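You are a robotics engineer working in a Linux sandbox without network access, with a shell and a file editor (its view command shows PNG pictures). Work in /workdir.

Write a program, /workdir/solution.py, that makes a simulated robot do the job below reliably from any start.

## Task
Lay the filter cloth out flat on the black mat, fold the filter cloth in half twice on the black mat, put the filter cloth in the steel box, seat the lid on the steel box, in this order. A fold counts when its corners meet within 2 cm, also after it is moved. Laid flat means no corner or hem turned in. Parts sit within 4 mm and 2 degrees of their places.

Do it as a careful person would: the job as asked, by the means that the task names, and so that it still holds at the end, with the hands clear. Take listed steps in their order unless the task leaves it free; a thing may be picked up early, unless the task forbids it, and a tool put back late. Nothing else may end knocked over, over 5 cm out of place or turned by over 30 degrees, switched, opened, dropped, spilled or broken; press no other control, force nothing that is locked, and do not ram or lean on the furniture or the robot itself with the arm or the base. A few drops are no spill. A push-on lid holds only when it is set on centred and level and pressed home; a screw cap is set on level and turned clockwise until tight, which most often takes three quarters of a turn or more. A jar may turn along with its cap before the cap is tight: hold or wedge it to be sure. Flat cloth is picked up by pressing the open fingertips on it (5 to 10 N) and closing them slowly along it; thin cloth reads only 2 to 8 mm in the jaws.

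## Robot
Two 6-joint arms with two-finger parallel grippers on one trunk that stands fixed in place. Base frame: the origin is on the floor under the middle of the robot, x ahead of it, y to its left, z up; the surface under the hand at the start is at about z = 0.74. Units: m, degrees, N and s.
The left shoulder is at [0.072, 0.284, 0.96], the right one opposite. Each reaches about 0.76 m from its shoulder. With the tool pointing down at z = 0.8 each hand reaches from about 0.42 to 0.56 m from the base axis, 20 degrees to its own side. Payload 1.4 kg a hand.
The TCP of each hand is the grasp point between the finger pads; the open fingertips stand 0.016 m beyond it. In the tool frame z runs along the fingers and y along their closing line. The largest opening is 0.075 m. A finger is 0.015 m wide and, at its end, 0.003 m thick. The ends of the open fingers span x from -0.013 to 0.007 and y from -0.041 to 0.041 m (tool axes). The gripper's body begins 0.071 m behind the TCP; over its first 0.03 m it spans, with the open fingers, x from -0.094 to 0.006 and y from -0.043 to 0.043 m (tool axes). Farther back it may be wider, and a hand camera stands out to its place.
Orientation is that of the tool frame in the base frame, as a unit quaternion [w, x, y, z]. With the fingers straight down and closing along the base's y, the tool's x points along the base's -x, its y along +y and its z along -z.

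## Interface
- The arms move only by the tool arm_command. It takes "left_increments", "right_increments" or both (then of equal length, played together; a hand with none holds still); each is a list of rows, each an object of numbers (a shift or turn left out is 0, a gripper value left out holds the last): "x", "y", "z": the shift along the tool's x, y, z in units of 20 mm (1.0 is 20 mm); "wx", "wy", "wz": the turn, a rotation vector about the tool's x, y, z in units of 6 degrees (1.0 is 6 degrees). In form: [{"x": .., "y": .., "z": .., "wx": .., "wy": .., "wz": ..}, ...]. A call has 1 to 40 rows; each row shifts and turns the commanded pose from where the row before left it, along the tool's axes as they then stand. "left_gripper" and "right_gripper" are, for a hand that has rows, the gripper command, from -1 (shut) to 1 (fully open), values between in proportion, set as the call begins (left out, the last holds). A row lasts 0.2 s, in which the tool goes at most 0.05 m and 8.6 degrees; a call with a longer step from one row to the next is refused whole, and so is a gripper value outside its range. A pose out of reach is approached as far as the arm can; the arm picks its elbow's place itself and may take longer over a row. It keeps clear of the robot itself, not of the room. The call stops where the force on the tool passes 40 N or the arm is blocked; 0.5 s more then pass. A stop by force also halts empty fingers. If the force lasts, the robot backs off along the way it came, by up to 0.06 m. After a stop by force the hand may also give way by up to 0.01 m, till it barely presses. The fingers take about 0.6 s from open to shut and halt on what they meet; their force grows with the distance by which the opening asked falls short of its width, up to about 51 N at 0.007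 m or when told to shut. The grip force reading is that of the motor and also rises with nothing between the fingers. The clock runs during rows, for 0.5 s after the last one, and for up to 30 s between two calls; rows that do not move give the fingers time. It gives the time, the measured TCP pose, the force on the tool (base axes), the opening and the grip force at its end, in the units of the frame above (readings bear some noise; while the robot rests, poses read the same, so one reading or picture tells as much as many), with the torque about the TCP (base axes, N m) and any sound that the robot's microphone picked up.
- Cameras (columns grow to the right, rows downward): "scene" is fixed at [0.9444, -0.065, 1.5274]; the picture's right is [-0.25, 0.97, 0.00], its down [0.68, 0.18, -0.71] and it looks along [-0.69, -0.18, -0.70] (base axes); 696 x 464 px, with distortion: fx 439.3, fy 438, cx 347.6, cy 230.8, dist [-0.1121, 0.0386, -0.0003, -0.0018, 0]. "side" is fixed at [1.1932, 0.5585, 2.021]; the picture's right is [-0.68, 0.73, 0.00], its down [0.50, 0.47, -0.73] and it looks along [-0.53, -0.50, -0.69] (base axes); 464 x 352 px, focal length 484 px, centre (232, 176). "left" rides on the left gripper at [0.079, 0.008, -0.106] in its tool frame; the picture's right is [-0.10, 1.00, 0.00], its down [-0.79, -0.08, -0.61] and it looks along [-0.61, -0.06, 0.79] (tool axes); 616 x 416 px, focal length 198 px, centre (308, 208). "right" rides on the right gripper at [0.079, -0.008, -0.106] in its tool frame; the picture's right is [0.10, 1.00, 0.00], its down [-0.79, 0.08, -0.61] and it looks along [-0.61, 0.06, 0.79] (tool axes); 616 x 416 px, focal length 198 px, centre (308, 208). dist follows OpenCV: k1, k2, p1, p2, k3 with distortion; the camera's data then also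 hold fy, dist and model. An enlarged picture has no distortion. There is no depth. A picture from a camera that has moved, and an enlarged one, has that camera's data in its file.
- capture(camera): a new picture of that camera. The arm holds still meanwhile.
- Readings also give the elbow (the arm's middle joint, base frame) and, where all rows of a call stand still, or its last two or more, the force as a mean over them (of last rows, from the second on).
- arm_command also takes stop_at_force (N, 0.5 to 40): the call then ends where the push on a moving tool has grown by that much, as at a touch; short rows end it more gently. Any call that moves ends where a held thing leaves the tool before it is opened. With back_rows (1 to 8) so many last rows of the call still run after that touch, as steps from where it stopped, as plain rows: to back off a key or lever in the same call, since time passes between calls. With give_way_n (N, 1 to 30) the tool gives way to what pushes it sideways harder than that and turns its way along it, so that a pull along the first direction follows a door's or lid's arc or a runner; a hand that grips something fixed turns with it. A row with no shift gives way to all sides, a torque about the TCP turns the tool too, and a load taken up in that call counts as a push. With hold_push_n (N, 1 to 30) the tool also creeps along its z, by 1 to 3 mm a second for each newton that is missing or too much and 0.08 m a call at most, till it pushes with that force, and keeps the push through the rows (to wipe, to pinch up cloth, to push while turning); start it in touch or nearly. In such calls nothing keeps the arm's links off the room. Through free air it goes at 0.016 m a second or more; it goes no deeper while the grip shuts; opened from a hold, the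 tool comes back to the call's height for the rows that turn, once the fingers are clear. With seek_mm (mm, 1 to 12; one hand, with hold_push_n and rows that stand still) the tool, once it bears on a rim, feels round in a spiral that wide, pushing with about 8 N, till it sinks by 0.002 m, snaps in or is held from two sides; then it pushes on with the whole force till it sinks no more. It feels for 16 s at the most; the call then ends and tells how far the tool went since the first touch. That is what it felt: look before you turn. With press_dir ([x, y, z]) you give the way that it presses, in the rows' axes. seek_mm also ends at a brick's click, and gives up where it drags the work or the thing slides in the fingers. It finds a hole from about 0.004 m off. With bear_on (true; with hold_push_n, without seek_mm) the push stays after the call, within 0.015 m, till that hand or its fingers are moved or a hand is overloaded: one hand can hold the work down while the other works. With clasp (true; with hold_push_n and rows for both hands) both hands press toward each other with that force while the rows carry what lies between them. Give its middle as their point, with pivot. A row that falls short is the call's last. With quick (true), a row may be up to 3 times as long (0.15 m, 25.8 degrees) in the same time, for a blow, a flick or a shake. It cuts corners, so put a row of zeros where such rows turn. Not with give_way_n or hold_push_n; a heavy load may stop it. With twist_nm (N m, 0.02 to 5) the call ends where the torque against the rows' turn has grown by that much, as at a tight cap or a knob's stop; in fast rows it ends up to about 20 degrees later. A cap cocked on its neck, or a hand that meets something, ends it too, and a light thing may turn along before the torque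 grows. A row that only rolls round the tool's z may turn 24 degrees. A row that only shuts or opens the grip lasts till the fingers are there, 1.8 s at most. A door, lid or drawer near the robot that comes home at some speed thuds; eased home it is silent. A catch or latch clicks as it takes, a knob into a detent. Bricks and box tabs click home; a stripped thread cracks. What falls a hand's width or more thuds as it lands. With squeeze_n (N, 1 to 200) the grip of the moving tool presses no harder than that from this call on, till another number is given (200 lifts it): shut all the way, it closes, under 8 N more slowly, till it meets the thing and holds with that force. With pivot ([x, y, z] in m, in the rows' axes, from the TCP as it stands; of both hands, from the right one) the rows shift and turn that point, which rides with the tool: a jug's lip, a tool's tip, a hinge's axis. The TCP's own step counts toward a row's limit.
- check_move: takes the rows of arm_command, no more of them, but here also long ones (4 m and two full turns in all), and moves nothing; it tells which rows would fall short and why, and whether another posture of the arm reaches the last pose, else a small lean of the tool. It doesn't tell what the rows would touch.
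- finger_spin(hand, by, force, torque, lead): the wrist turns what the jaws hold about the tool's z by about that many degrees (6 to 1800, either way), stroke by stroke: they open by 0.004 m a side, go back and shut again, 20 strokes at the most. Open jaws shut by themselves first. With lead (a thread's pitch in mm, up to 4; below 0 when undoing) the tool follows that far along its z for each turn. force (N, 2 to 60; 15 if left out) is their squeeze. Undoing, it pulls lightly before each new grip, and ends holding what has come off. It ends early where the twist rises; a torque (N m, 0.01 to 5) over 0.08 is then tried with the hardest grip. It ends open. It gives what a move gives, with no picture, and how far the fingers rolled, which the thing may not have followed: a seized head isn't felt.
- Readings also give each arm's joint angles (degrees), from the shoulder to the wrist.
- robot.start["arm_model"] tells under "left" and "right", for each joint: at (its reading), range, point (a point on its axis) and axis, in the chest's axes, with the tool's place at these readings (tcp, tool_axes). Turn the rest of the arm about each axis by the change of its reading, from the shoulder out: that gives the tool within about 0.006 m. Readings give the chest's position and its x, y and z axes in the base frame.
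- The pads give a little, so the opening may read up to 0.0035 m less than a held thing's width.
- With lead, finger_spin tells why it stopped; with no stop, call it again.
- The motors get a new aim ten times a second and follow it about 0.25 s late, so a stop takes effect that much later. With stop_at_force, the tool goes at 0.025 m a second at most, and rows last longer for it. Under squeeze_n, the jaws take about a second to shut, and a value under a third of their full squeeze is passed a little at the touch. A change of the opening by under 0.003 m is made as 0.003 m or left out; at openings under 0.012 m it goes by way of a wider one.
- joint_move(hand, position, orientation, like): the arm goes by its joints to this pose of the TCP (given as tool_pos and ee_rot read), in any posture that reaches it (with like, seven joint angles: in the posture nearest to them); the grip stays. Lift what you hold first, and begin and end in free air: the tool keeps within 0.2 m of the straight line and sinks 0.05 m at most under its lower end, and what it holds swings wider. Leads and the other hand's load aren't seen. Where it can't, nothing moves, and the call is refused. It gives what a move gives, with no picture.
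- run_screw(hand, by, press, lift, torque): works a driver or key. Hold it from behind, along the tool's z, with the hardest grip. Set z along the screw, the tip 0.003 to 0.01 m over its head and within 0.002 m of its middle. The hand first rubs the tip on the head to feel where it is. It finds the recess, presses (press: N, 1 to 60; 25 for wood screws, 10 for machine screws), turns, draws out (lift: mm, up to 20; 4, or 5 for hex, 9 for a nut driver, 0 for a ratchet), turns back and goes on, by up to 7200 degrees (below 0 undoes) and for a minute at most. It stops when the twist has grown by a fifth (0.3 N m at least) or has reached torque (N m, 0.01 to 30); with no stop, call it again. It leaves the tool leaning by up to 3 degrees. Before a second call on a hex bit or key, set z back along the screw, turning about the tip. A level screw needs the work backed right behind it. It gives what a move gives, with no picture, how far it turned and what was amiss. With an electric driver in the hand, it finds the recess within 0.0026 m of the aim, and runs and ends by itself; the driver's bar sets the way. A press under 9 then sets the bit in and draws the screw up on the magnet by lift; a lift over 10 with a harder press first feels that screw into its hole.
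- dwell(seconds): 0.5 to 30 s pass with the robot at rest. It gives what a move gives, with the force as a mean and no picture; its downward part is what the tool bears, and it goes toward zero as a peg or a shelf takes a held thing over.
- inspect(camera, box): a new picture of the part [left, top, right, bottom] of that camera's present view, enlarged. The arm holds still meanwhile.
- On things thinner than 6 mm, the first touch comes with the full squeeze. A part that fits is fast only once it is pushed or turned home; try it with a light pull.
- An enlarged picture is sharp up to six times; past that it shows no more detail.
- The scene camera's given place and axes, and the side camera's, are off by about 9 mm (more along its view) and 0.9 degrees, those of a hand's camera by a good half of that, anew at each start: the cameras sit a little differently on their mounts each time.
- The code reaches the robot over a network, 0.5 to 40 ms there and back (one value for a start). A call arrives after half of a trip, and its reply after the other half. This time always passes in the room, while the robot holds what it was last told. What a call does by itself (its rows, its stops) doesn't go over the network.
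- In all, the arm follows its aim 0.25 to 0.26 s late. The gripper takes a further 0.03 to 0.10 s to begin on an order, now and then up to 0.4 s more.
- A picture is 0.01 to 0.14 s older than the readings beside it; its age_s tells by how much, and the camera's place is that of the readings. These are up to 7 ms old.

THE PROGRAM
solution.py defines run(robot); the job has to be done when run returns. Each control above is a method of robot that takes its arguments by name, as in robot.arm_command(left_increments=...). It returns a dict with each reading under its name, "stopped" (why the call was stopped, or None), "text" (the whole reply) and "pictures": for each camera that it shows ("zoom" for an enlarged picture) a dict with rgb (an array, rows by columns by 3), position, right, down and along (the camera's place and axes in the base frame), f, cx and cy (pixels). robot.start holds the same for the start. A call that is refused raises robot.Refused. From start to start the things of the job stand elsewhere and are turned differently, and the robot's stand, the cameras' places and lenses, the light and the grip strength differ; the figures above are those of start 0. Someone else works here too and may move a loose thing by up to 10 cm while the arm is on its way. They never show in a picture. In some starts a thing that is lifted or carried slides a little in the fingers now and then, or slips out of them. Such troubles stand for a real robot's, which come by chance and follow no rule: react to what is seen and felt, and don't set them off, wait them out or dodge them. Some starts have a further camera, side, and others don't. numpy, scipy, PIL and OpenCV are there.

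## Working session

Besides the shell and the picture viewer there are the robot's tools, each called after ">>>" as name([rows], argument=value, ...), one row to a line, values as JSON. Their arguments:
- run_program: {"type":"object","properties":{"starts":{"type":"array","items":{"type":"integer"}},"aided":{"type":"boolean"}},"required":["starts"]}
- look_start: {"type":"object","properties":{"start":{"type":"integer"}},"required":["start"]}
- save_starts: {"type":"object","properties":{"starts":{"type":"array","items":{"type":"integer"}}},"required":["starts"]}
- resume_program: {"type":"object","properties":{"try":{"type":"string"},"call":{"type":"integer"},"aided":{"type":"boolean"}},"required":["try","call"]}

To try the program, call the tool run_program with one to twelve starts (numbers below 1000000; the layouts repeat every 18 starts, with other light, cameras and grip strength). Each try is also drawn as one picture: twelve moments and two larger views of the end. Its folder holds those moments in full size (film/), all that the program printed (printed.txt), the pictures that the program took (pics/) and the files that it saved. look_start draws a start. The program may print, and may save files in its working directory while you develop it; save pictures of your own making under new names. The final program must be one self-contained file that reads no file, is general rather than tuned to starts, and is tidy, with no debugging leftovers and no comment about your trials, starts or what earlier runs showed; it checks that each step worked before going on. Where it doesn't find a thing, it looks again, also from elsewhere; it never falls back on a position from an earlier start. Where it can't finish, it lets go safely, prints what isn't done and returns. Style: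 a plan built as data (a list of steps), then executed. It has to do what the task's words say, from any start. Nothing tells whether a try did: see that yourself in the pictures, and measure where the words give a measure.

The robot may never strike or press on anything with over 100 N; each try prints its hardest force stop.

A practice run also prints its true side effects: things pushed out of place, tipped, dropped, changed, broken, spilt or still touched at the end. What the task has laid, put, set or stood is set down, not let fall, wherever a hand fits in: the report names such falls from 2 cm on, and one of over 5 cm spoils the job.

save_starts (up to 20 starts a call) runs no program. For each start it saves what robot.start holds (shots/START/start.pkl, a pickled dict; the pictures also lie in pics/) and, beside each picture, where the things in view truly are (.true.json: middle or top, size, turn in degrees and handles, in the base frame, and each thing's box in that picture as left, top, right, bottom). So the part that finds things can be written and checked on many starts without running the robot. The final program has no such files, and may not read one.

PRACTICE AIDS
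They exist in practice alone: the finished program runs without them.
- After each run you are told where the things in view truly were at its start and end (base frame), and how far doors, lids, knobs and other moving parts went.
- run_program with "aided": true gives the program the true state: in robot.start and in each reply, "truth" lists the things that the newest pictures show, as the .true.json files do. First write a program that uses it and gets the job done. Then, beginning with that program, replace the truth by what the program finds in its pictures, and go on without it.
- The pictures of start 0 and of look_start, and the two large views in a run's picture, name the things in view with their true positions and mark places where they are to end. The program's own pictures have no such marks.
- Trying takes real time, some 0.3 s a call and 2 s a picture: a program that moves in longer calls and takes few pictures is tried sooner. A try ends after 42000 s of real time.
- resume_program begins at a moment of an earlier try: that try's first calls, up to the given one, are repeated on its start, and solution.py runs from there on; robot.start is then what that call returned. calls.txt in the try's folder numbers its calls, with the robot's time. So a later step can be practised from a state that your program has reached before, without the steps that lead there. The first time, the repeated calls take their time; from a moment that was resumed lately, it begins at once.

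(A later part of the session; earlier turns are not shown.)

```bash
cd /workdir && cat src/a_geometry.py src/d_motion.py
```

```text
"""Spread a filter cloth on the mat, fold it twice, box it and seat the lid.

Lengths are in metres and angles in radians. Places are held in the mat frame:
the origin is on the floor under the mat's middle, x points to the wall, y to the left.
"""
import re
from collections import Counter, namedtuple
from contextlib import suppress
from functools import cached_property
from itertools import permutations

import cv2
import numpy as np
from scipy.interpolate import interp1d
from scipy.ndimage import gaussian_filter1d, map_coordinates, minimum_filter1d
from scipy.optimize import least_squares
from scipy.spatial.transform import Rotation

rad = np.radians
norm = np.linalg.norm

MAT_Z = 0.742
MAT_HALF = np.array([0.215, 0.200])
TABLE_SIDES = np.array([0.364, 0.455, 0.245, 0.465])
SIDE_NORMALS = np.array([[1., 0, 0], [0, 1, 0], [-1, 0, 0], [0, -1, 0]])
UP = np.array([0., 0, 1])


class Failed(Exception):
    """A step cannot be finished."""


# ---------------------------------------------------------------- geometry

def turn(vector):
    return cv2.Rodrigues(np.asarray(vector, float))[0]


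def turn_vector(matrix):
    return Rotation.from_matrix(matrix).as_rotvec()


def about_z(angle):
    return turn([0, 0, angle])


def unit(vector):
    vector = np.asarray(vector, float)
    return vector / np.maximum(norm(vector, axis=-1, keepdims=True), 1e-12)


def heading(vector):
    return np.arctan2(vector[1], vector[0])


def direction(angle):
    return np.array([np.cos(angle), np.sin(angle)])


def left_of(vector):
    return np.stack([-vector[..., 1], vector[..., 0]], -1)


def wrap(angle, period=2 * np.pi):
    return (angle + period / 2) % period - period / 2


def at(xy, height=0.0):
    """The point at this height over the mat's surface."""
    return np.array([xy[0], xy[1], MAT_Z + height])


class Square:
    """A square block: its middle, the heading of one side, half its side, and the height and slope of its top."""

    def __init__(self, middle, yaw, half, height=0.0, slope=(0.0, 0.0)):
        self.middle, self.yaw, self.half, self.height = np.array(middle[:2]), wrap(yaw, np.pi / 2), half, height
        self.slope = np.array(slope)

    def top(self, xy):
        """The points of its top's plane over these places."""
        return np.concatenate([xy, MAT_Z + self.height + (xy - self.middle) @ self.slope[:, None]], -1)

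    def local(self, points):
        return (np.asarray(points)[..., :2] - self.middle) @ about_z(self.yaw)[:2, :2]

    def corners(self):
        return self.middle + self.half * np.array([[1, 1], [-1, 1], [-1, -1], [1, -1]]) @ about_z(-self.yaw)[:2, :2]

    def outside(self, points):
        """How far the points lie outside the square, seen from above; negative inside."""
        beyond = np.abs(self.local(points)) - self.half
        return norm(np.maximum(beyond, 0), axis=-1) + np.minimum(beyond.max(-1), 0)

    def gaps(self, balls):
        """How far each ball (x, y, z, radius) is from the walls."""
        return np.hypot(self.outside(balls), np.maximum(balls[:, 2] - MAT_Z - self.height, 0)) - balls[:, 3]


# ---------------------------------------------------------------- arm kinematics

SHOULDER_OFFSET, UPPER_ARM, FOREARM, FOREARM_BEND, WRIST_LINK = 0.02, 0.264, 0.25224, rad(13.76), 0.074
WRIST_TO_TCP = np.array([0.044, 0, 0.1663])
TCP_TO_TIP = np.array([-0.001, 0, 0.0185])
FINGERS_DOWN = np.diag([-1., 1, -1])
JOINT_LOW = rad([-140, -80, 26, -84, -80, -113])
JOINT_HIGH = rad([140, 112, 168, 84, 80, 113])


def chain(q):
    """Elbow, wrist pitch joint, wrist centre, TCP and tool axes, from the arm's foot."""
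    swing = about_z(q[0])
    elbow = np.array([SHOULDER_OFFSET + UPPER_ARM * np.sin(q[1]), 0, UPPER_ARM * np.cos(q[1])])
    slope = q[1] + q[2] - FOREARM_BEND
    joint = elbow + FOREARM * np.array([np.sin(slope), 0, np.cos(slope)])
    pitch = swing @ turn([0, q[1] + q[2] + q[3] - np.pi, 0])
    axes = pitch @ turn([q[4], 0, 0]) @ about_z(q[5]) @ FINGERS_DOWN
    wrist = swing @ joint - WRIST_LINK * pitch[:, 2]
    return swing @ elbow, swing @ joint, wrist, wrist + axes @ WRIST_TO_TCP, axes


def solve_chain(tcp, axes):
    """Joint angles for a TCP pose; the elbow angle goes negative where it is too far."""
    wrist = tcp - axes @ WRIST_TO_TCP
    swing = heading(wrist)
    local = about_z(-swing) @ axes @ FINGERS_DOWN
    pitch = np.arctan2(local[0, 2], local[2, 2])
    side = -np.arcsin(np.clip(local[1, 2], -1, 1))
    roll = np.arctan2(local[1, 0], local[1, 1])
    out = np.hypot(*wrist[:2]) + WRIST_LINK * np.sin(pitch) - SHOULDER_OFFSET
    high = wrist[2] + WRIST_LINK * np.cos(pitch)
    cosine = (out ** 2 + high ** 2 - UPPER_ARM ** 2 - FOREARM ** 2) / (2 * UPPER_ARM * FOREARM)
    bend = np.arccos(np.clip(cosine, -1, 1))
    lift = np.arctan2(out, high) - np.arctan2(FOREARM * np.sin(bend), UPPER_ARM + FOREARM * np.cos(bend))
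    elbow = bend + FOREARM_BEND - max(cosine - 1, 0)
    return np.array([swing, lift, elbow, pitch + np.pi - lift - elbow, side, roll])


def stiction(q):
    """How far each joint trails its aim; the shoulder's friction grows with its load."""
    return rad([0.44, max(0.85 + 0.9 * np.sin(q[1]), 0.6), 1.1, 1.25, 1.05, 0.95])


def joint_room(q):
    """The smallest distance of any joint from the end of its working range."""
    return min((q - JOINT_LOW).min(), (JOINT_HIGH - q).min())


# ---------------------------------------------------------------- motion

JOINT_SIGNS = {'left': np.array([-1, 1, 1, 1, 1, 1]), 'right': np.array([1, 1, 1, 1, -1, -1])}
JOINT_STIFFNESS = np.array([80., 80, 80, 10, 10, 10])
JOINT_EASE = np.array([1, 1, 1, 0.5, 0.3, 0.3])
OPEN = 0.075
ROW_TIME = 0.2
GRIPPER_BALLS = np.array([[-0.044, 0, -0.12, 0.04], [-0.066, 0, -0.085, 0.045], [-0.022, 0, -0.085, 0.045],
                          [0.04, 0, -0.105, 0.014], [0.085, 0, -0.112, 0.021], [-0.02, 0, -0.045, 0.032],
                          [-0.008, 0, -0.015, 0.02], [-0.003, 0, 0.005, 0.012]])
PLATE = np.array([[-0.09, -0.432, 0.795], [0.161, 0.432, 0.858]])
PLATE_MARGINS = np.array([0.017, 0.015, 0.017, 0.017, 0.034, 0.035, 0.015, 0.016, 0.038, 0.038, 0.048])
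ARM_GAP = 0.02


def grip_axes(facing, tilt=0.0, tilt_heading=None):
    """Tool axes with the camera looking along facing, and the fingers tilted toward tilt_heading."""
    toward = facing if tilt_heading is None else tilt_heading
    return turn(-tilt * np.r_[left_of(direction(toward)), 0]) @ about_z(facing) @ FINGERS_DOWN


def gap_between(balls, others):
    return (norm(balls[:, None, :3] - others[:, :3], axis=2) - balls[:, 3:] - others[:, 3]).min()


def tip_jacobian(q):
    def tip(angles):
        tcp, axes = chain(angles)[3:]
        return tcp + axes @ TCP_TO_TIP
    return np.array([(tip(q + 1e-4 * e) - tip(q)) / 1e-4 for e in np.eye(6)]).T


class Hand:
    """One arm, addressed by the true pose of the point between its fingertips."""

    def __init__(self, name, survey, start, obstacles):
        self.name, self.survey, self.obstacles = name, survey, obstacles
        self.read(start)
        self.aim = self.q.copy()
        self.goal = self.q.copy()
        self.load, self.support, self.burden = np.zeros(6), np.zeros(6), 0.0
        self.opening, self.astray = OPEN, False

    def read(self, reply):
        angles = np.array(reply[self.name + '_joint angles'])[[0, 1, 3, 4, 5, 6]]
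        self.q = rad(angles - [0, 0, 0, 0, 90, 0]) * JOINT_SIGNS[self.name]
        self.width = reply[self.name + '_grip_width']
        self.force = self.survey.stand()[1] @ reply[self.name + '_wrist_force']

    @property
    def foot(self):
        return self.survey.foot_pose(self.name)[0]

    def pose(self, q=None):
        tcp, axes = self.survey.tool_pose(self.name, self.q if q is None else q)
        return tcp + axes @ TCP_TO_TIP, axes

    @property
    def tip(self):
        return self.pose()[0]

    def joints(self, tip, axes):
        return self.survey.joints_for(self.name, tip - axes @ TCP_TO_TIP, axes)

    def crowding(self, q):
        """How far each part of the hand intrudes on the room kept round the robot, the table and the things on it."""
        balls = self.balls(q)[-11:]
        shift, swing = self.survey.stand()
        centres = (balls[:, :3] - shift) @ swing
        gaps = [norm(centres - np.clip(centres, *PLATE), axis=1) - balls[:, 3] - PLATE_MARGINS,
                norm(balls[3:, :2] - self.foot[:2], axis=1) - balls[3:, 3] - 0.07,
                balls[:-3, 2] - balls[:-3, 3] - MAT_Z - 0.015]
        gaps += [thing.gaps(balls[:-2]) - 0.013 for thing in self.obstacles.values()]
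        return np.maximum(-np.concatenate(gaps), 0)

    def can_take(self, q, intrusion=0.0):
        return joint_room(q) > rad(2) and self.crowding(q).max() <= intrusion

    def reach(self, tip, axes, guess=None, hinge=None):
        """Joint angles that put the fingertips there, the axes turned as little as need be, and that about the hinge."""
        def misfit(q):
            place, actual = self.pose(q)
            error = turn_vector(actual @ axes.T)
            error = error if hinge is None else error - 0.7 * (error @ hinge) * hinge
            return np.r_[(place - tip) / 0.0005, error / rad(10), self.crowding(q) / 0.001]

        low, high = JOINT_LOW + rad(2), JOINT_HIGH - rad(2)
        q = self.joints(tip, axes)
        guess = q if guess is None else guess
        if self.can_take(q) and abs(q[5] - guess[5]) < np.pi:
            return q
        return least_squares(misfit, np.clip(guess, low + 0.01, high - 0.01), bounds=(low, high), ftol=1e-3,
                             max_nfev=60).x

    def shifted(self, q, tip):
        """Joint angles near these that bring the fingertips to this place nearby."""
        for _ in range(3):
            slopes = self.survey.foot_pose(self.name)[1] @ tip_jacobian(q) * JOINT_EASE
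            step = slopes.T @ np.linalg.solve(slopes @ slopes.T + 1e-4 * np.eye(3), tip - self.pose(q)[0])
            q = np.clip(q + JOINT_EASE * step, JOINT_LOW - rad(2), JOINT_HIGH + rad(2))
        return q

    def outward(self, xy):
        return heading(np.asarray(xy)[:2] - self.foot[:2])

    def balls(self, q=None):
        """Balls (x, y, z, radius) that cover the arm; the last eight are the hand."""
        q = (self.q if q is None else q) + self.survey.x[self.survey.part[self.name]][:6]
        elbow, joint, wrist, tcp, axes = chain(q)
        motor = wrist + 0.055 * np.cross(about_z(q[0])[:, 1], unit(joint - wrist))
        centres = np.vstack([np.linspace(0 * elbow, elbow, 6), np.linspace(elbow, joint, 6), wrist, motor,
                             tcp + GRIPPER_BALLS[:, :3] @ axes.T])
        foot, lean = self.survey.foot_pose(self.name)
        return np.c_[foot + centres @ lean.T, np.r_[np.full(14, 0.042), GRIPPER_BALLS[:, 3]]]

    def fingers(self, q, opening):
        """Balls that cover the fingers at this opening."""
        tip, axes = self.pose(q)
        return np.array([np.r_[tip + axes @ [x, side * (opening / 2 + y), z], radius] for side in (1, -1)
                         for x, y, z, radius in ((0, 0, -0.006, 0.008), (-0.004, 0.002, -0.024, 0.012),
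                                                 (-0.01, 0.004, -0.045, 0.018))])

    def bearing(self, force, q=None):
        """The joint offsets with which the fingertips exert this force."""
        return tip_jacobian(self.q if q is None else q).T @ (self.survey.stand()[1].T @ force) / JOINT_STIFFNESS

    def aims_along(self, path, load):
        """Joint aims that make the sticking joints follow the path, bear the hand's burden and end with this load."""
        usual = stiction(self.q)
        lead = np.clip(self.aim - self.q - self.load - self.support, -1.8 * usual, 1.8 * usual)
        ways = first_ways = np.sign(lead)
        surplus = np.maximum(np.abs(lead) - usual, -rad(0.15)) * (np.abs(lead) > 0.6 * usual) * (not self.load.any())
        driven, last, aims = np.zeros(6, bool), self.q, []
        for k, q in enumerate(path):
            moves, presses = np.abs(q - last) > rad(0.1), np.abs(load) > 0.5 * usual
            ways = np.where(presses, np.sign(load), np.where(moves, np.sign(q - last), ways))
            driven, last = driven | moves | presses, np.where(moves, q, last)
            kept = (ways == first_ways) * (np.abs(q - self.q) < rad(15)) * ~presses
            lead = lead + driven * np.clip(ways * (stiction(q) + kept * surplus) - lead, -rad(1.6), rad(1.6))
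            share = min((k + 1) / max(len(path) - 1, 1), 1)
            self.support = self.bearing(self.burden * UP, q) if self.burden else np.zeros(6)
            aims.append(q + lead + self.support + self.load + share * (load - self.load))
        return aims


def row_between(before, after):
    """The row that leads from one set of joint angles to another."""
    (tcp, axes), (next_tcp, next_axes) = chain(before)[3:], chain(after)[3:]
    numbers = np.r_[axes.T @ (next_tcp - tcp) / 0.02, turn_vector(axes.T @ next_axes) / rad(6)]
    return dict(zip(('x', 'y', 'z', 'wx', 'wy', 'wz'), numbers.tolist()))


def row_length(before, after):
    """That row's share of the longest step allowed."""
    numbers = list(row_between(before, after).values())
    return max(norm(numbers[:3]) * 0.02 / 0.049, norm(numbers[3:]) * 6 / 8.4)


def short_steps(before, after):
    """The way between two sets of joint angles for each hand, cut into steps that a row can make."""
    parts = int(np.ceil(max(row_length(a, b) for a, b in zip(before, after))))
    if parts <= 1:
        return [after]
    stops = np.linspace(before, after, parts + 1)
    return [step for a, b in zip(stops, stops[1:]) for step in short_steps(a, b)]


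def paced(path):
    """The path (steps by hands by joints), slowed where it is fast and eased in and out."""
    lengths = np.array([max(max(row_length(a, b) for a, b in zip(before, after)), np.abs(after - before).max() / rad(13))
                        for before, after in zip(path, path[1:])])
    gone = np.cumsum(lengths) - lengths / 2
    allowed = np.minimum(np.sqrt(0.04 + np.minimum(0.5 * gone, 0.22 * (lengths.sum() - gone))), 0.86)
    times = np.r_[0, np.cumsum(np.maximum(lengths / allowed, 1))]
    return interp1d(times, path, axis=0)(np.linspace(0, times[-1], int(np.ceil(times[-1] - 0.01)) + 1))


class Rig:
    """Both arms and all cameras."""

    def __init__(self, robot, survey):
        self.robot, self.survey, self.obstacles, self.time = robot, survey, {}, 0.0
        self.left, self.right = self.hands = [Hand(name, survey, robot.start, self.obstacles) for name in HANDS]

    def other(self, hand):
        return self.right if hand is self.left else self.left

    def hidden(self, view):
        """Where the robot may stand between the camera and the table."""
        mask = np.uint8(~view.clear_of_gripper())
        shift, swing = self.survey.stand()
        plate = np.array([[x, y, z] for x in np.linspace(*PLATE[:, 0], 3) for y in np.linspace(*PLATE[:, 1], 9)
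                          for z in PLATE[:, 2]]) @ swing.T + shift
        plate = plate[(plate - view.place) @ view.axes[:, 2] > 0.05]
        if len(plate):
            cv2.fillConvexPoly(mask, cv2.convexHull(np.int32(view.project(plate))), 1)
        for hand in self.hands:
            for ball in hand.balls()[:0 if hand.name == view.camera else None]:
                depth = (ball[:3] - view.place) @ view.axes[:, 2]
                if depth > 0.1:
                    radius = (ball[3] + 0.022) * view.focal[0] * norm(ball[:3] - view.place) / depth ** 2
                    cv2.circle(mask, tuple(int(n) for n in view.project(ball[:3])), int(radius), 1, -1)
        return mask > 0

    def read(self, reply):
        for hand in self.hands:
            hand.read(reply)
        self.time = reply['time_s']
        return reply

    def anchor(self, hand):
        """Make the pose where the hand is its commanded pose, which is unknown after a row fell short."""
        q = hand.q.copy()
        tcp, axes = chain(q)[3:]
        angles = np.degrees(q * JOINT_SIGNS[hand.name]) + [0, 0, 0, 0, 90, 0]
        with suppress(self.robot.Refused):
            self.read(self.robot.joint_move(hand=hand.name, position=(self.survey.foot[hand.name] + tcp).tolist(),
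                                            orientation=np.roll(Rotation.from_matrix(axes).as_quat(), 1).tolist(),
                                            like=np.insert(angles, 2, 0).tolist()))
            hand.aim, hand.astray = q, False
        note('anchor', hand.name, not hand.astray)

    def command(self, steps, **arguments):
        """One call that leads the hands' aims through these steps; its reply, and the number of rows that ran."""
        for hand, aims in steps.items():
            arguments[hand.name + '_increments'] = [row_between(a, b) for a, b in zip([hand.aim] + aims, aims)]
        reply = self.read(self.robot.arm_command(**arguments))
        short = dict(re.findall(r'(\w+) hand out of reach.*?row (\d+)', reply['text'])) if len(steps) == 2 else {}
        count = min([len(aims)] + [int(row) for row in short.values()])
        for hand, aims in steps.items():
            hand.aim, hand.astray = aims[count - 1], hand.astray or hand.name in short
            if reply['stopped']:
                hand.aim, hand.goal, hand.astray = hand.q.copy(), hand.q.copy(), False
                hand.load, hand.support = np.zeros(6), np.zeros(6)
            if hand.astray and hand.tip[2] > MAT_Z + 0.025:
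                self.anchor(hand)
        return reply, count

    def set_jaws(self, openings):
        for hand, opening in openings.items():
            hand.opening = opening
        return {hand.name + '_gripper': float(2 * opening / OPEN - 1) for hand, opening in openings.items()}

    def play(self, paths, openings=None, loads=None, **options):
        """Run joint paths of equal length; False if the robot stopped short of their end."""
        hands, aims = list(paths), []
        path = paced(np.stack([[hand.q] + list(paths[hand]) for hand in hands], 1))
        for k, hand in enumerate(hands):
            load = (loads or {}).get(hand, np.zeros(6))
            aims.append(hand.aims_along(list(path[1:, k]) + [path[-1, k]], load))
            hand.goal, hand.load = path[-1, k], load
        steps = [np.array([hand.aim for hand in hands])]
        for step in np.stack(aims, 1):
            steps += short_steps(steps[-1], step)
        steps, jaws, setbacks = steps[1:], self.set_jaws(openings or {}), 0
        while steps:
            chunk = (short_steps(np.array([hand.aim for hand in hands]), steps[0]) + steps[1:])
            reply, count = self.command({hand: [step[k] for step in chunk[:40]] for k, hand in enumerate(hands)},
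                                        **jaws, **options)
            setbacks += count < len(chunk[:40])
            if reply['stopped'] or 'meet the other arm' in reply['text'] or setbacks > 3:
                return False
            steps, jaws = chunk[count:], {}
        return True

    def skirt(self, before, after, depth=3):
        """The step from one set of joint angles to the next, with more stops where it would cut close by something."""
        middle = {hand: (before[hand] + q) / 2 for hand, q in after.items()}
        cutting = [hand for hand, q in middle.items() if hand.crowding(q).max() > 0.007]
        if not cutting or not depth:
            return [after]
        for hand in cutting:
            place = (hand.pose(before[hand])[0] + hand.pose(after[hand])[0]) / 2
            middle[hand] = hand.reach(place, hand.pose(middle[hand])[1], middle[hand])
        if any(hand.crowding(middle[hand]).max() > 0.007 for hand in cutting):
            return [after]
        return self.skirt(before, middle, depth - 1) + self.skirt(middle, after, depth - 1)

    def trace(self, routes, speed, rows=1, arcs=False):
        """Joint paths that lead the fingertips in step through lists of joint angles, straight or round the shoulder."""
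        steps = [{hand: hand.q for hand in routes}]
        stops = {hand: [(hand.pose(q)[0], q) for q in [hand.q] + route] for hand, route in routes.items()}
        for k in range(len(next(iter(routes.values())))):
            legs = {hand: stop[k] + stop[k + 1] for hand, stop in stops.items()}
            count = max(max(norm(end - tip) / (speed * ROW_TIME), np.abs(end_q - q).max() / rad(12))
                        for tip, q, end, end_q in legs.values())
            for share in np.linspace(0, 1, max(int(np.ceil(count)), rows) + 1)[1:]:
                step = {}
                for hand, (tip, q, end, end_q) in legs.items():
                    place = tip + share * (end - tip)
                    if arcs:
                        radii = norm(np.array([tip, end])[:, :2] - hand.foot[:2], axis=1)
                        place[:2] = hand.foot[:2] + np.interp(share, [0, 1], radii) * direction(hand.outward(place))
                    step[hand] = hand.shifted(q + share * (end_q - q), place)
                    if share < 1 and hand.crowding(step[hand]).max() > 0.003:
                        step[hand] = hand.reach(place, hand.pose(step[hand])[1], step[hand])
                steps += self.skirt(steps[-1], step)
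        return {hand: [step[hand] for step in steps[1:]] for hand in routes}

    def line(self, routes, speed=0.2, rows=1, **extras):
        return self.play(self.trace(routes, speed, rows), **extras)

    def swing(self, goals, **extras):
        """Go to these joint angles by the shortest way."""
        count = int(max(np.abs(q - hand.q).max() / rad(12) for hand, q in goals.items())) + 2
        return self.play({hand: np.linspace(hand.q, q, count)[1:] for hand, q in goals.items()}, **extras)

    def travel(self, goals, **extras):
        """Go through free air to these joint angles, one hand waiting for the other where they would meet."""
        paths = self.trace({hand: [q] for hand, q in goals.items()}, 0.25, arcs=True)
        count = len(next(iter(paths.values())))
        balls = [[hand.balls(q) for q in [hand.q] + paths.get(hand, [hand.q] * count)] for hand in self.hands]

        def steps(wait):
            return np.clip(np.arange(count + abs(wait) + 1)[:, None] - np.maximum([wait, -wait], 0), 0, count)

        def gap(wait):
            return min(gap_between(balls[0][i], balls[1][j]) for i, j in steps(wait))

        wait = max((0, -count // 2, count // 2, -count, count), key=lambda wait: min(gap(wait), ARM_GAP))
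        return self.play({hand: [([hand.q] + paths[hand])[k] for k in ks[1:]]
                          for hand, ks in zip(self.hands, steps(wait).T) if hand in goals}, **extras)

    def settle(self, hands, within=0.003, tries=2):
        """Nudge the joints until the fingertips rest where they were last sent."""
        for _ in range(tries):
            astray = [hand for hand in hands if norm(hand.tip - hand.pose(hand.goal)[0]) > within]
            if astray:
                self.play({hand: [hand.goal] for hand in astray})

    def grip(self, openings, rows=2, **options):
        """Set the fingers' openings while the arms keep their aim."""
        self.command({hand: [hand.aim] * rows for hand in openings}, **self.set_jaws(openings), **options)

    def rest(self, seconds):
        self.read(self.robot.dwell(seconds=seconds))

    def look(self, camera):
        """A new picture; that of a hand camera is fitted to the mat."""
        for pause in (0, 1.0):
            if pause:
                self.rest(pause)
            view = self.survey.view(camera, self.robot.capture(camera=camera)['pictures'][camera])
            view.registered = camera not in HANDS or self.survey.register(view)
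            if view.registered:
                break
        view.hidden = self.hidden(view)
        return view

    def glance(self, hand):
        """A new picture of a hand's camera, placed by the arm's readings alone."""
        return self.survey.view(hand.name, self.robot.capture(camera=hand.name)['pictures'][hand.name])

    def zoom(self, view, points, margin=0.0):
        """An enlarged picture, from where the view was taken, of the part round these points."""
        spots = np.array([point + margin * np.array([x, y, 0]) for point in points for x in (-1, 1) for y in (-1, 1)])
        pixels, size = view.project(spots), np.array(view.rgb.shape[1::-1])
        span = size * np.clip((np.ptp(pixels, axis=0) / size).max(), 1 / 6, 1)
        corner = np.clip((pixels.min(0) + pixels.max(0) - span) / 2, 0, size - span)
        box = [int(n) for n in np.r_[corner, corner + span]]
        close = self.survey.view(view.camera, self.robot.inspect(camera=view.camera, box=box)['pictures']['zoom'])
        close.place, close.axes = view.place, view.axes
        close.hidden = self.hidden(close)
        return close

    def fixed_views(self, points, margin=0.0):
        """Enlarged pictures of these points from the cameras that stand in the room."""
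        return [self.zoom(self.survey.view(*start), points, margin) for start in self.survey.fixed.items()]

    def close_views(self, hands, points, margin):
        """Enlarged pictures of these points from the cameras in the room and those of these hands."""
        return self.fixed_views(points, margin) + [self.zoom(self.look(hand.name), points, margin) for hand in hands]
```

```bash
cd /workdir && cat src/g_cloth_hands.py src/e_setup.py src/i_box.py
```

```text
# ---------------------------------------------------------------- handling the cloth

CLOTH_SIDE = 0.318
LAYER = 0.002
SCOOP_OPENINGS = {1: 0.034, 2: 0.038, 4: 0.046}
SCOOP_STEPS = {1: 0.0013, 2: 0.003, 4: 0.006}
SCOOP_MARGIN = 0.006
SCOOP_DEPTH = 0.02
PINCH_INSET = 0.018
JAW_SPEED = 0.026
PRESS_FORCE = 2.0
HOVER = 0.09
HOLDING = 0.0011


def side_of(hand):
    return 1 if hand.name == 'left' else -1


def upright(hand, tip, facing=None, tilt=0.0):
    """Joint angles for this place with the fingers pointing down as nearly as they can, facing so or as now."""
    way = hand.outward(tip)
    roll = np.clip(hand.q[5] if facing is None else facing - way, JOINT_LOW[5], JOINT_HIGH[5])
    guess = np.r_[hand.joints(tip, grip_axes(way, tilt))[:5], roll]
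    return hand.reach(tip, grip_axes(way + roll, tilt, way), guess, np.r_[left_of(direction(way)), 0])


def watch_pose(hand, xy):
    """A pose high by the shoulder from which the hand's camera sees this place clear of the fingers."""
    way, far = hand.outward(xy), norm(xy - hand.foot[:2])
    tilt = np.clip(np.arctan2(far - 0.13, 0.45) - rad(8), rad(12), rad(45))
    return upright(hand, at(hand.foot[:2] + 0.24 * direction(way), 0.33), way, tilt)


def park_pose(hand):
    """A pose off to the arm's own side, out of the other's way and of the cameras' view."""
    way = hand.outward((0, 0)) / 4 + side_of(hand) * rad(55)
    return upright(hand, at(hand.foot[:2] + 0.27 * direction(way), 0.3), way, rad(20))


def tipped(toward, angle):
    """The turn that tips this level direction downward."""
    return turn(np.r_[left_of(toward), 0] * angle)


class Scoop:
    """A grasp in which one finger holds the cloth down and the other sweeps a corner over the mat up against it."""

    press, aims = 3.0, 2

    def __init__(self, hand, xy, bisector, layers, swing, side, least_tilt, steeper=1.0):
        self.hand, self.xy, self.bisector, self.layers = hand, xy, bisector, layers
        self.style, self.opening = (swing, side, least_tilt), SCOOP_OPENINGS[layers]
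        self.inward = direction(heading(bisector) + swing)
        self.facing = hand.outward(xy) + wrap(heading(self.inward) + side * np.pi / 2 - hand.outward(xy))
        self.step = SCOOP_STEPS[layers] * steeper
        for self.tilt in np.arange(least_tilt, rad(47), rad(2)):
            self.place()
            self.axes = grip_axes(self.facing, self.tilt)
            self.q = hand.joints(at(self.middle), self.leaning(0))
            self.possible = hand.can_take(self.q)
            if self.possible:
                break
        fingers = hand.fingers(self.q, self.opening)
        self.possible = self.possible and all(thing.gaps(fingers).min() > 0.004 for thing in hand.obstacles.values())
        self.balls = hand.balls(self.q)
        self.cost = (self.tilt / rad(30)) ** 2 + (swing / rad(25)) ** 2

    def place(self):
        """Set where the open fingers come down, and where they meet."""
        heel = min(self.tilt / rad(12), 1) * 0.005 * direction(self.facing)
        self.middle = (self.xy + heel + self.inward * (self.opening / 2 - SCOOP_MARGIN)
                       + self.opening / 2 * (self.bisector - self.inward * (self.inward @ self.bisector)))
        self.pinch = self.middle + self.opening / 2 * self.inward

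    def leaning(self, shut):
        """Axes that keep the outer finger on the mat and the inner one on the cloth when the jaws are so far shut."""
        return tipped(self.inward, -self.step / max((1 - shut) * self.opening, 0.014)) @ self.axes

    def pose(self, height, xy=None, shut=0.0):
        tip = at(self.middle if xy is None else xy, height + 0.005 * np.sin(self.tilt) + self.step / 2)
        return self.hand.reach(tip, self.leaning(shut), self.q, self.axes[:, 1])

    def sighted(self, view, within):
        """Where a view from close by shows the place to be taken; None if it is not there."""
        outline = cloth_outline([view])
        if not len(outline.points):
            return None
        corners = [corner.xy for corner in outline.corners if corner.inward @ self.bisector > 0.3]
        places = sorted(corners, key=lambda xy: norm(xy - self.xy)) + [outline.points[outline.nearest(self.xy)]]
        return next((xy for xy in places if norm(xy - self.xy) < within), None)

    def aimed(self, view, within, steeper):
        xy = self.sighted(view, within)
        return None if xy is None else type(self)(self.hand, xy, self.bisector, self.layers, *self.style, steeper)

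    def miss(self):
        return self.hand.tip[:2] - self.middle

    def amiss(self, rig):
        return not -0.007 < self.miss() @ self.inward < 0.004 or norm(self.miss()) > 0.008

    def hem(self, toward):
        """The heading of the corner's hem that runs more nearly that way."""
        angle = wrap(heading(toward) - heading(self.bisector))
        return heading(toward) - angle + np.copysign(np.pi / 4, angle)

    def carrying(self, hem, yaw, over, bend):
        """Axes that keep a line of this heading level, the cloth yawed, turned over about it and bent at the tips."""
        body = left_of(direction(hem)) * np.sign(left_of(direction(hem)) @ self.bisector)
        return about_z(yaw) @ tipped(body, over) @ tipped(self.inward, bend - np.pi / 2) @ self.axes


class EdgeScoop(Scoop):
    """A scoop of a place on the cloth's edge, the bisector standing square to it."""

    def sighted(self, view, within):
        outline = cloth_outline([view])
        xy = outline.crossing(self.xy, self.bisector) if len(outline.points) else None
        return xy if xy is not None and norm(xy - self.xy) < within else None


class LinePinch(EdgeScoop):
    """A grasp in which both fingers press on the cloth, either side of a printed line's end, and gather it up."""

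    press, aims = 7.0, 4

    def place(self):
        self.middle = self.pinch = self.xy + PINCH_INSET * self.bisector
        self.step = 0.0

    def amiss(self, rig):
        """Whether the fingertips, where they have come down, are off the edge or off the line between them."""
        across, tip = left_of(self.bisector), self.hand.tip
        line = printed_line([rig.glance(self.hand)], tip[:2], self.bisector, (0.0, 0.02), tip[2] - MAT_Z, 0.009)
        note('   line', self.hand.name[0], None if line is None else np.array([(line - self.xy) @ across, (tip[:2] - line) @ across]))
        if line is not None:
            self.xy = self.xy + ((line - self.xy) @ across) * across
            self.place()
        return not -0.007 < self.miss() @ self.bisector < 0.004 or abs(self.miss() @ across) > 0.0015


def scoop_options(hand, corner, layers=1, tilts=(0,), swings=(0, 15, -15, 30, -30), kind=Scoop):
    """The scoops of this corner that the hand can make, the easiest first."""
    options = [kind(hand, corner.xy, corner.inward, layers, rad(swing), side, rad(tilt))
               for swing in swings for side in (1, -1) for tilt in tilts]
    return sorted((scoop for scoop in options if scoop.possible), key=lambda scoop: scoop.cost)


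def touch_down(rig, scoops):
    """Set the open fingertips on their places, again where they miss."""
    rig.line({s.hand: [s.pose(0.024)] for s in scoops}, rows=3)
    astray, leads = scoops, dict.fromkeys(scoops, 0.0)
    for left in reversed(range(scoops[0].aims)):
        rig.line({s.hand: [s.pose(0.009, s.middle + leads[s])] for s in astray}, rows=2)
        rig.line({s.hand: [s.pose(-0.003, s.middle + leads[s])] for s in astray}, speed=0.03,
                 loads={s.hand: s.hand.bearing(-s.press * UP) for s in astray})
        note(' miss', *[np.array([s.miss() @ s.bisector, s.miss() @ left_of(s.bisector)]) for s in astray])
        astray = [s for s in astray if s.amiss(rig)]
        if not left or not astray:
            break
        leads = {s: leads[s] - 0.7 * s.miss() for s in astray}
        rig.line({s.hand: [s.pose(0.02, s.middle + leads[s])] for s in astray}, rows=2)


def sweep(rig, scoops):
    """Shut the jaws slowly while each hand follows the place where its fingers are to meet."""
    closed = JAW_SPEED * ROW_TIME * np.arange(1, max(s.opening for s in scoops) / JAW_SPEED / ROW_TIME + 1)
    paths = {s.hand: [s.pose(-0.003, s.hand.tip[:2] + shut * (s.pinch - s.hand.tip[:2]), shut)
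                      for shut in np.minimum(closed / s.opening, 1)] for s in scoops}
    rig.play(paths, openings=dict.fromkeys(paths, 0.0), loads={hand: hand.load for hand in paths}, squeeze_n=30)
    if max(hand.width for hand in paths) > 0.006:
        rig.rest(0.5)
    note('  swept', *[f'w{s.hand.width * 1e4:.0f} lag {(s.pinch - s.hand.tip[:2]) @ s.inward * 1e3:.0f} z{(s.hand.tip[2] - MAT_Z) * 1e3:.1f}' for s in scoops])
    for scoop in scoops:
        scoop.pinch = scoop.hand.tip[:2]
    rig.line({s.hand: [s.pose(0.012, s.pinch, 1)] for s in scoops}, speed=0.1)


def take(rig, scoops, within=0.025):
    """Look closely, set the open fingers down and sweep the cloth up; the scoops as made, or None."""
    made = {scoop.hand: scoop for scoop in scoops}
    idle = {hand: park_pose(hand) for hand in rig.hands if hand not in made and hand.opening}
    for tried, steeper in enumerate((1.0, 1.4, 0.7)):
        if not rig.travel({s.hand: s.pose(HOVER) for s in scoops} | idle, openings={s.hand: s.opening for s in scoops}):
            return None
        idle = {}
        scoops = [s.aimed(rig.look(s.hand.name), within + 0.01 * tried, steeper * VARIANT['step'](s)) for s in scoops]
        if None in scoops:
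            note('aim failed')
            return None
        made.update({s.hand: s for s in scoops})
        touch_down(rig, scoops)
        note(*[f'press {s.hand.name[0]} {(s.xy * 1e3).round()} in {np.degrees(heading(s.inward)):.0f} face {np.degrees(s.facing):.0f} tilt {np.degrees(s.tilt):.0f} z{(s.hand.tip[2] - MAT_Z) * 1e3:.0f} off {s.miss() @ s.bisector * 1e3:.0f},{s.miss() @ left_of(s.bisector) * 1e3:.0f} F{s.hand.force[2]:.0f} step {s.step * 1e3:.1f} |' for s in scoops])
        sweep(rig, scoops)
        stage('held', scoops)
        scoops = [s for s in scoops if s.hand.width < HOLDING]
        if not scoops:
            return list(made.values())
        rig.line({s.hand: [s.pose(0.008, s.xy + SCOOP_DEPTH * s.bisector, 1)] for s in scoops}, speed=0.05)
        let_go(rig, [scoop.hand for scoop in scoops])
    return None


def let_go(rig, hands, opening=0.018):
    """Open the fingers a little and draw them back off the cloth."""
    rig.grip(dict.fromkeys(hands, opening), rows=2)
    routes = {}
    for hand in hands:
        tip, axes = hand.pose()
        routes[hand] = [hand.reach(tip - back * axes[:, 2] + up * UP, axes, hand.q)
                        for back, up in ((0.024, 0.006), (0.04, 0.03))]
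    rig.line(routes, speed=0.12)


def pinch_anywhere(rig, outline):
    """Pinch the cloth up where it is deepest and a hand gets at it; that hand, or None."""
    depth = cv2.distanceTransform(np.uint8(outline.mask), cv2.DIST_L2, 3)[::12, ::12]
    cells = np.argwhere(depth > 8)
    for xy in TABLE_GRID.place(12 * cells[np.argsort(-depth[tuple(cells.T)])])[:80]:
        hand = min(rig.hands, key=lambda hand: norm(xy - hand.foot[:2]))
        low, high = (upright(hand, at(xy, height), hand.outward(xy)) for height in (0.002, 0.12))
        clear = all(thing.gaps(hand.fingers(low, 0.04)).min() > 0.006 for thing in rig.obstacles.values())
        if clear and not rig.obstacles['lid'].outside(xy) < 0 and norm(hand.pose(low)[0] - at(xy)) < 0.006:
            rig.travel({hand: high, rig.other(hand): park_pose(rig.other(hand))}, openings={hand: 0.04})
            rig.line({hand: [upright(hand, at(xy, 0.03))]}, speed=0.12)
            rig.line({hand: [low]}, speed=0.03, loads={hand: hand.bearing(-PRESS_FORCE * UP, low)})
            rig.grip({hand: 0.0}, rows=9, squeeze_n=30)
            rig.line({hand: [high]}, speed=0.12)
            return hand if hand.width > HOLDING else None
    return None


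def put_down(rig):
    """Lower whatever the hands still hold to just over the mat, and let it go."""
    for hand in rig.hands:
        if hand.opening == 0 and hand.width > HOLDING and hand.tip[2] > MAT_Z + 0.04:
            side = side_of(hand)
            place = np.clip(hand.tip[:2] * [1, side], [-0.12, 0.08], [0.05, 0.14]) * [1, side]
            rig.line({hand: [upright(hand, at(place, 0.015))]}, speed=0.15)
        if hand.opening == 0:
            let_go(rig, [hand], 0.03)


# ---------------------------------------------------------------- getting ready

def start_survey(robot):
    """Find the mat and fit the fixed cameras to it."""
    pictures = dict(robot.start['pictures'])
    fixed = [name for name in ('scene', 'side') if name in pictures]
    for camera in fixed * 3:
        view = View(camera, pictures[camera])
        mat = find_mat(view)
        if mat is not None:
            break
        pictures[camera] = robot.capture(camera=camera)['pictures'][camera]
    else:
        raise Failed('the mat is not in view')
    survey = Survey(robot.start, *mat)
    survey.white[camera] = view.white
    for camera in fixed:
        view = survey.view(camera, pictures[camera])
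        measure_white(view)
        survey.register(view)
        measure_white(view)
        survey.white[camera] = view.white
        survey.fixed[camera] = pictures[camera]
    return survey


def survey_poses(hand):
    """Poses high over the table from which the hand's camera sees the sides of the mat."""
    middle = hand.outward((0, 0))
    inward = -1 if hand.name == 'left' else 1
    poses = []
    for swing, reach, height, tilt, roll in ((-18, 0.33, 0.27, 8, 25), (-12, 0.42, 0.20, 12, -20),
                                             (-25, 0.47, 0.16, 20, 60), (-22, 0.40, 0.25, 42, 0)):
        way = middle + inward * rad(swing)
        poses.append(hand.reach(at(hand.foot[:2] + reach * direction(way), height),
                                grip_axes(way + inward * rad(roll), rad(tilt), way)))
    return poses


def learn_arms(rig):
    """Show each hand's camera the mat from several poses."""
    views = {hand: [] for hand in rig.hands}
    for poses in zip(*[survey_poses(hand) for hand in rig.hands]):
        rig.swing(dict(zip(rig.hands, poses)))
        for hand in rig.hands:
            view = rig.look(hand.name)
            if view.registered and measure_white(view):
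                rig.survey.white[hand.name] = view.white
            views[hand].append(view)
    for hand in rig.hands:
        rig.survey.register_fingers(hand.name, views[hand])


# ---------------------------------------------------------------- into the box

BOX_TRAILING = ((0.27, 0.135, 0), (0.19, 0.13, 10), (0.12, 0.11, 20), (0.06, 0.075, 22), (0.015, 0.04, 18), (0, 0.02, 12))


def box_cloth(job):
    """Scoop the folded cloth up by the middle of its last fold, and trail it over the rim into the box."""
    rig, box, hand = job.rig, job.box, job.rig.right
    _, far_left, far_right, _ = job.cloth.quad(job.site.ahead)
    inward = left_of(unit(far_left.xy - far_right.xy))
    edge = End(job.cloth.crossing((far_left.xy + far_right.xy) / 2, inward), inward)
    options = [scoop for scoop in scoop_options(hand, edge, 4, (0,), (0,), EdgeScoop) if scoop.facing > 0]
    made = options and take(rig, options, 0.02)
    if not made:
        raise Failed('the folded cloth cannot be taken')
    scoop, way = made[0], direction(box.yaw - np.pi / 2)
    end = box.middle + (BOX_HALF - 0.03) * way
    yaw = wrap(heading(way) - heading(-inward))
    stops = [(scoop.pinch + 0.02 * inward, 0.07, 0, 0), (scoop.pinch + 0.07 * inward, 0.135, 0.1, 0)]
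    stops += [(end - back * way, height, 1, trailing) for back, height, trailing in BOX_TRAILING]
    route = [hand.q]
    for xy, height, share, trailing in stops:
        route.append(hand.reach(at(xy, height), tipped(way, rad(trailing)) @ about_z(share * yaw) @ scoop.axes, route[-1]))
    for part in (slice(1, 4), slice(4, 6), slice(6, None)):
        if not rig.line({hand: route[part]}, speed=0.12):
            raise Failed('the cloth was lost on the way')
        stage_fold(part.start, [scoop])
    rig.grip({hand: 0.022})
    rig.line({hand: [upright(hand, at(hand.tip[:2] + 0.004 * way, height)) for height in (0.06, 0.13)]}, speed=0.1)


def boxed(job):
    """Whether the cloth shows in the box's opening, and nowhere outside it."""
    grid = Grid(job.box.middle - 0.2, job.box.middle + 0.2, 0.002)
    beyond = job.box.outside(grid.xy)
    shown = [grid.draw(view, cloth_pixels(view) & ~view.hidden, MAT_Z + BOX_RIM) > 0.5 for view in job.views]
    inside, outside = ([(cloth & part).sum() * grid.step ** 2 for cloth in shown] for part in (beyond < 0, beyond > 0.005))
    note('boxed', np.array(inside) * 10, np.array(outside) * 10)
    return max(inside) > 0.008 and sorted(outside)[-2] < 0.0004
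```

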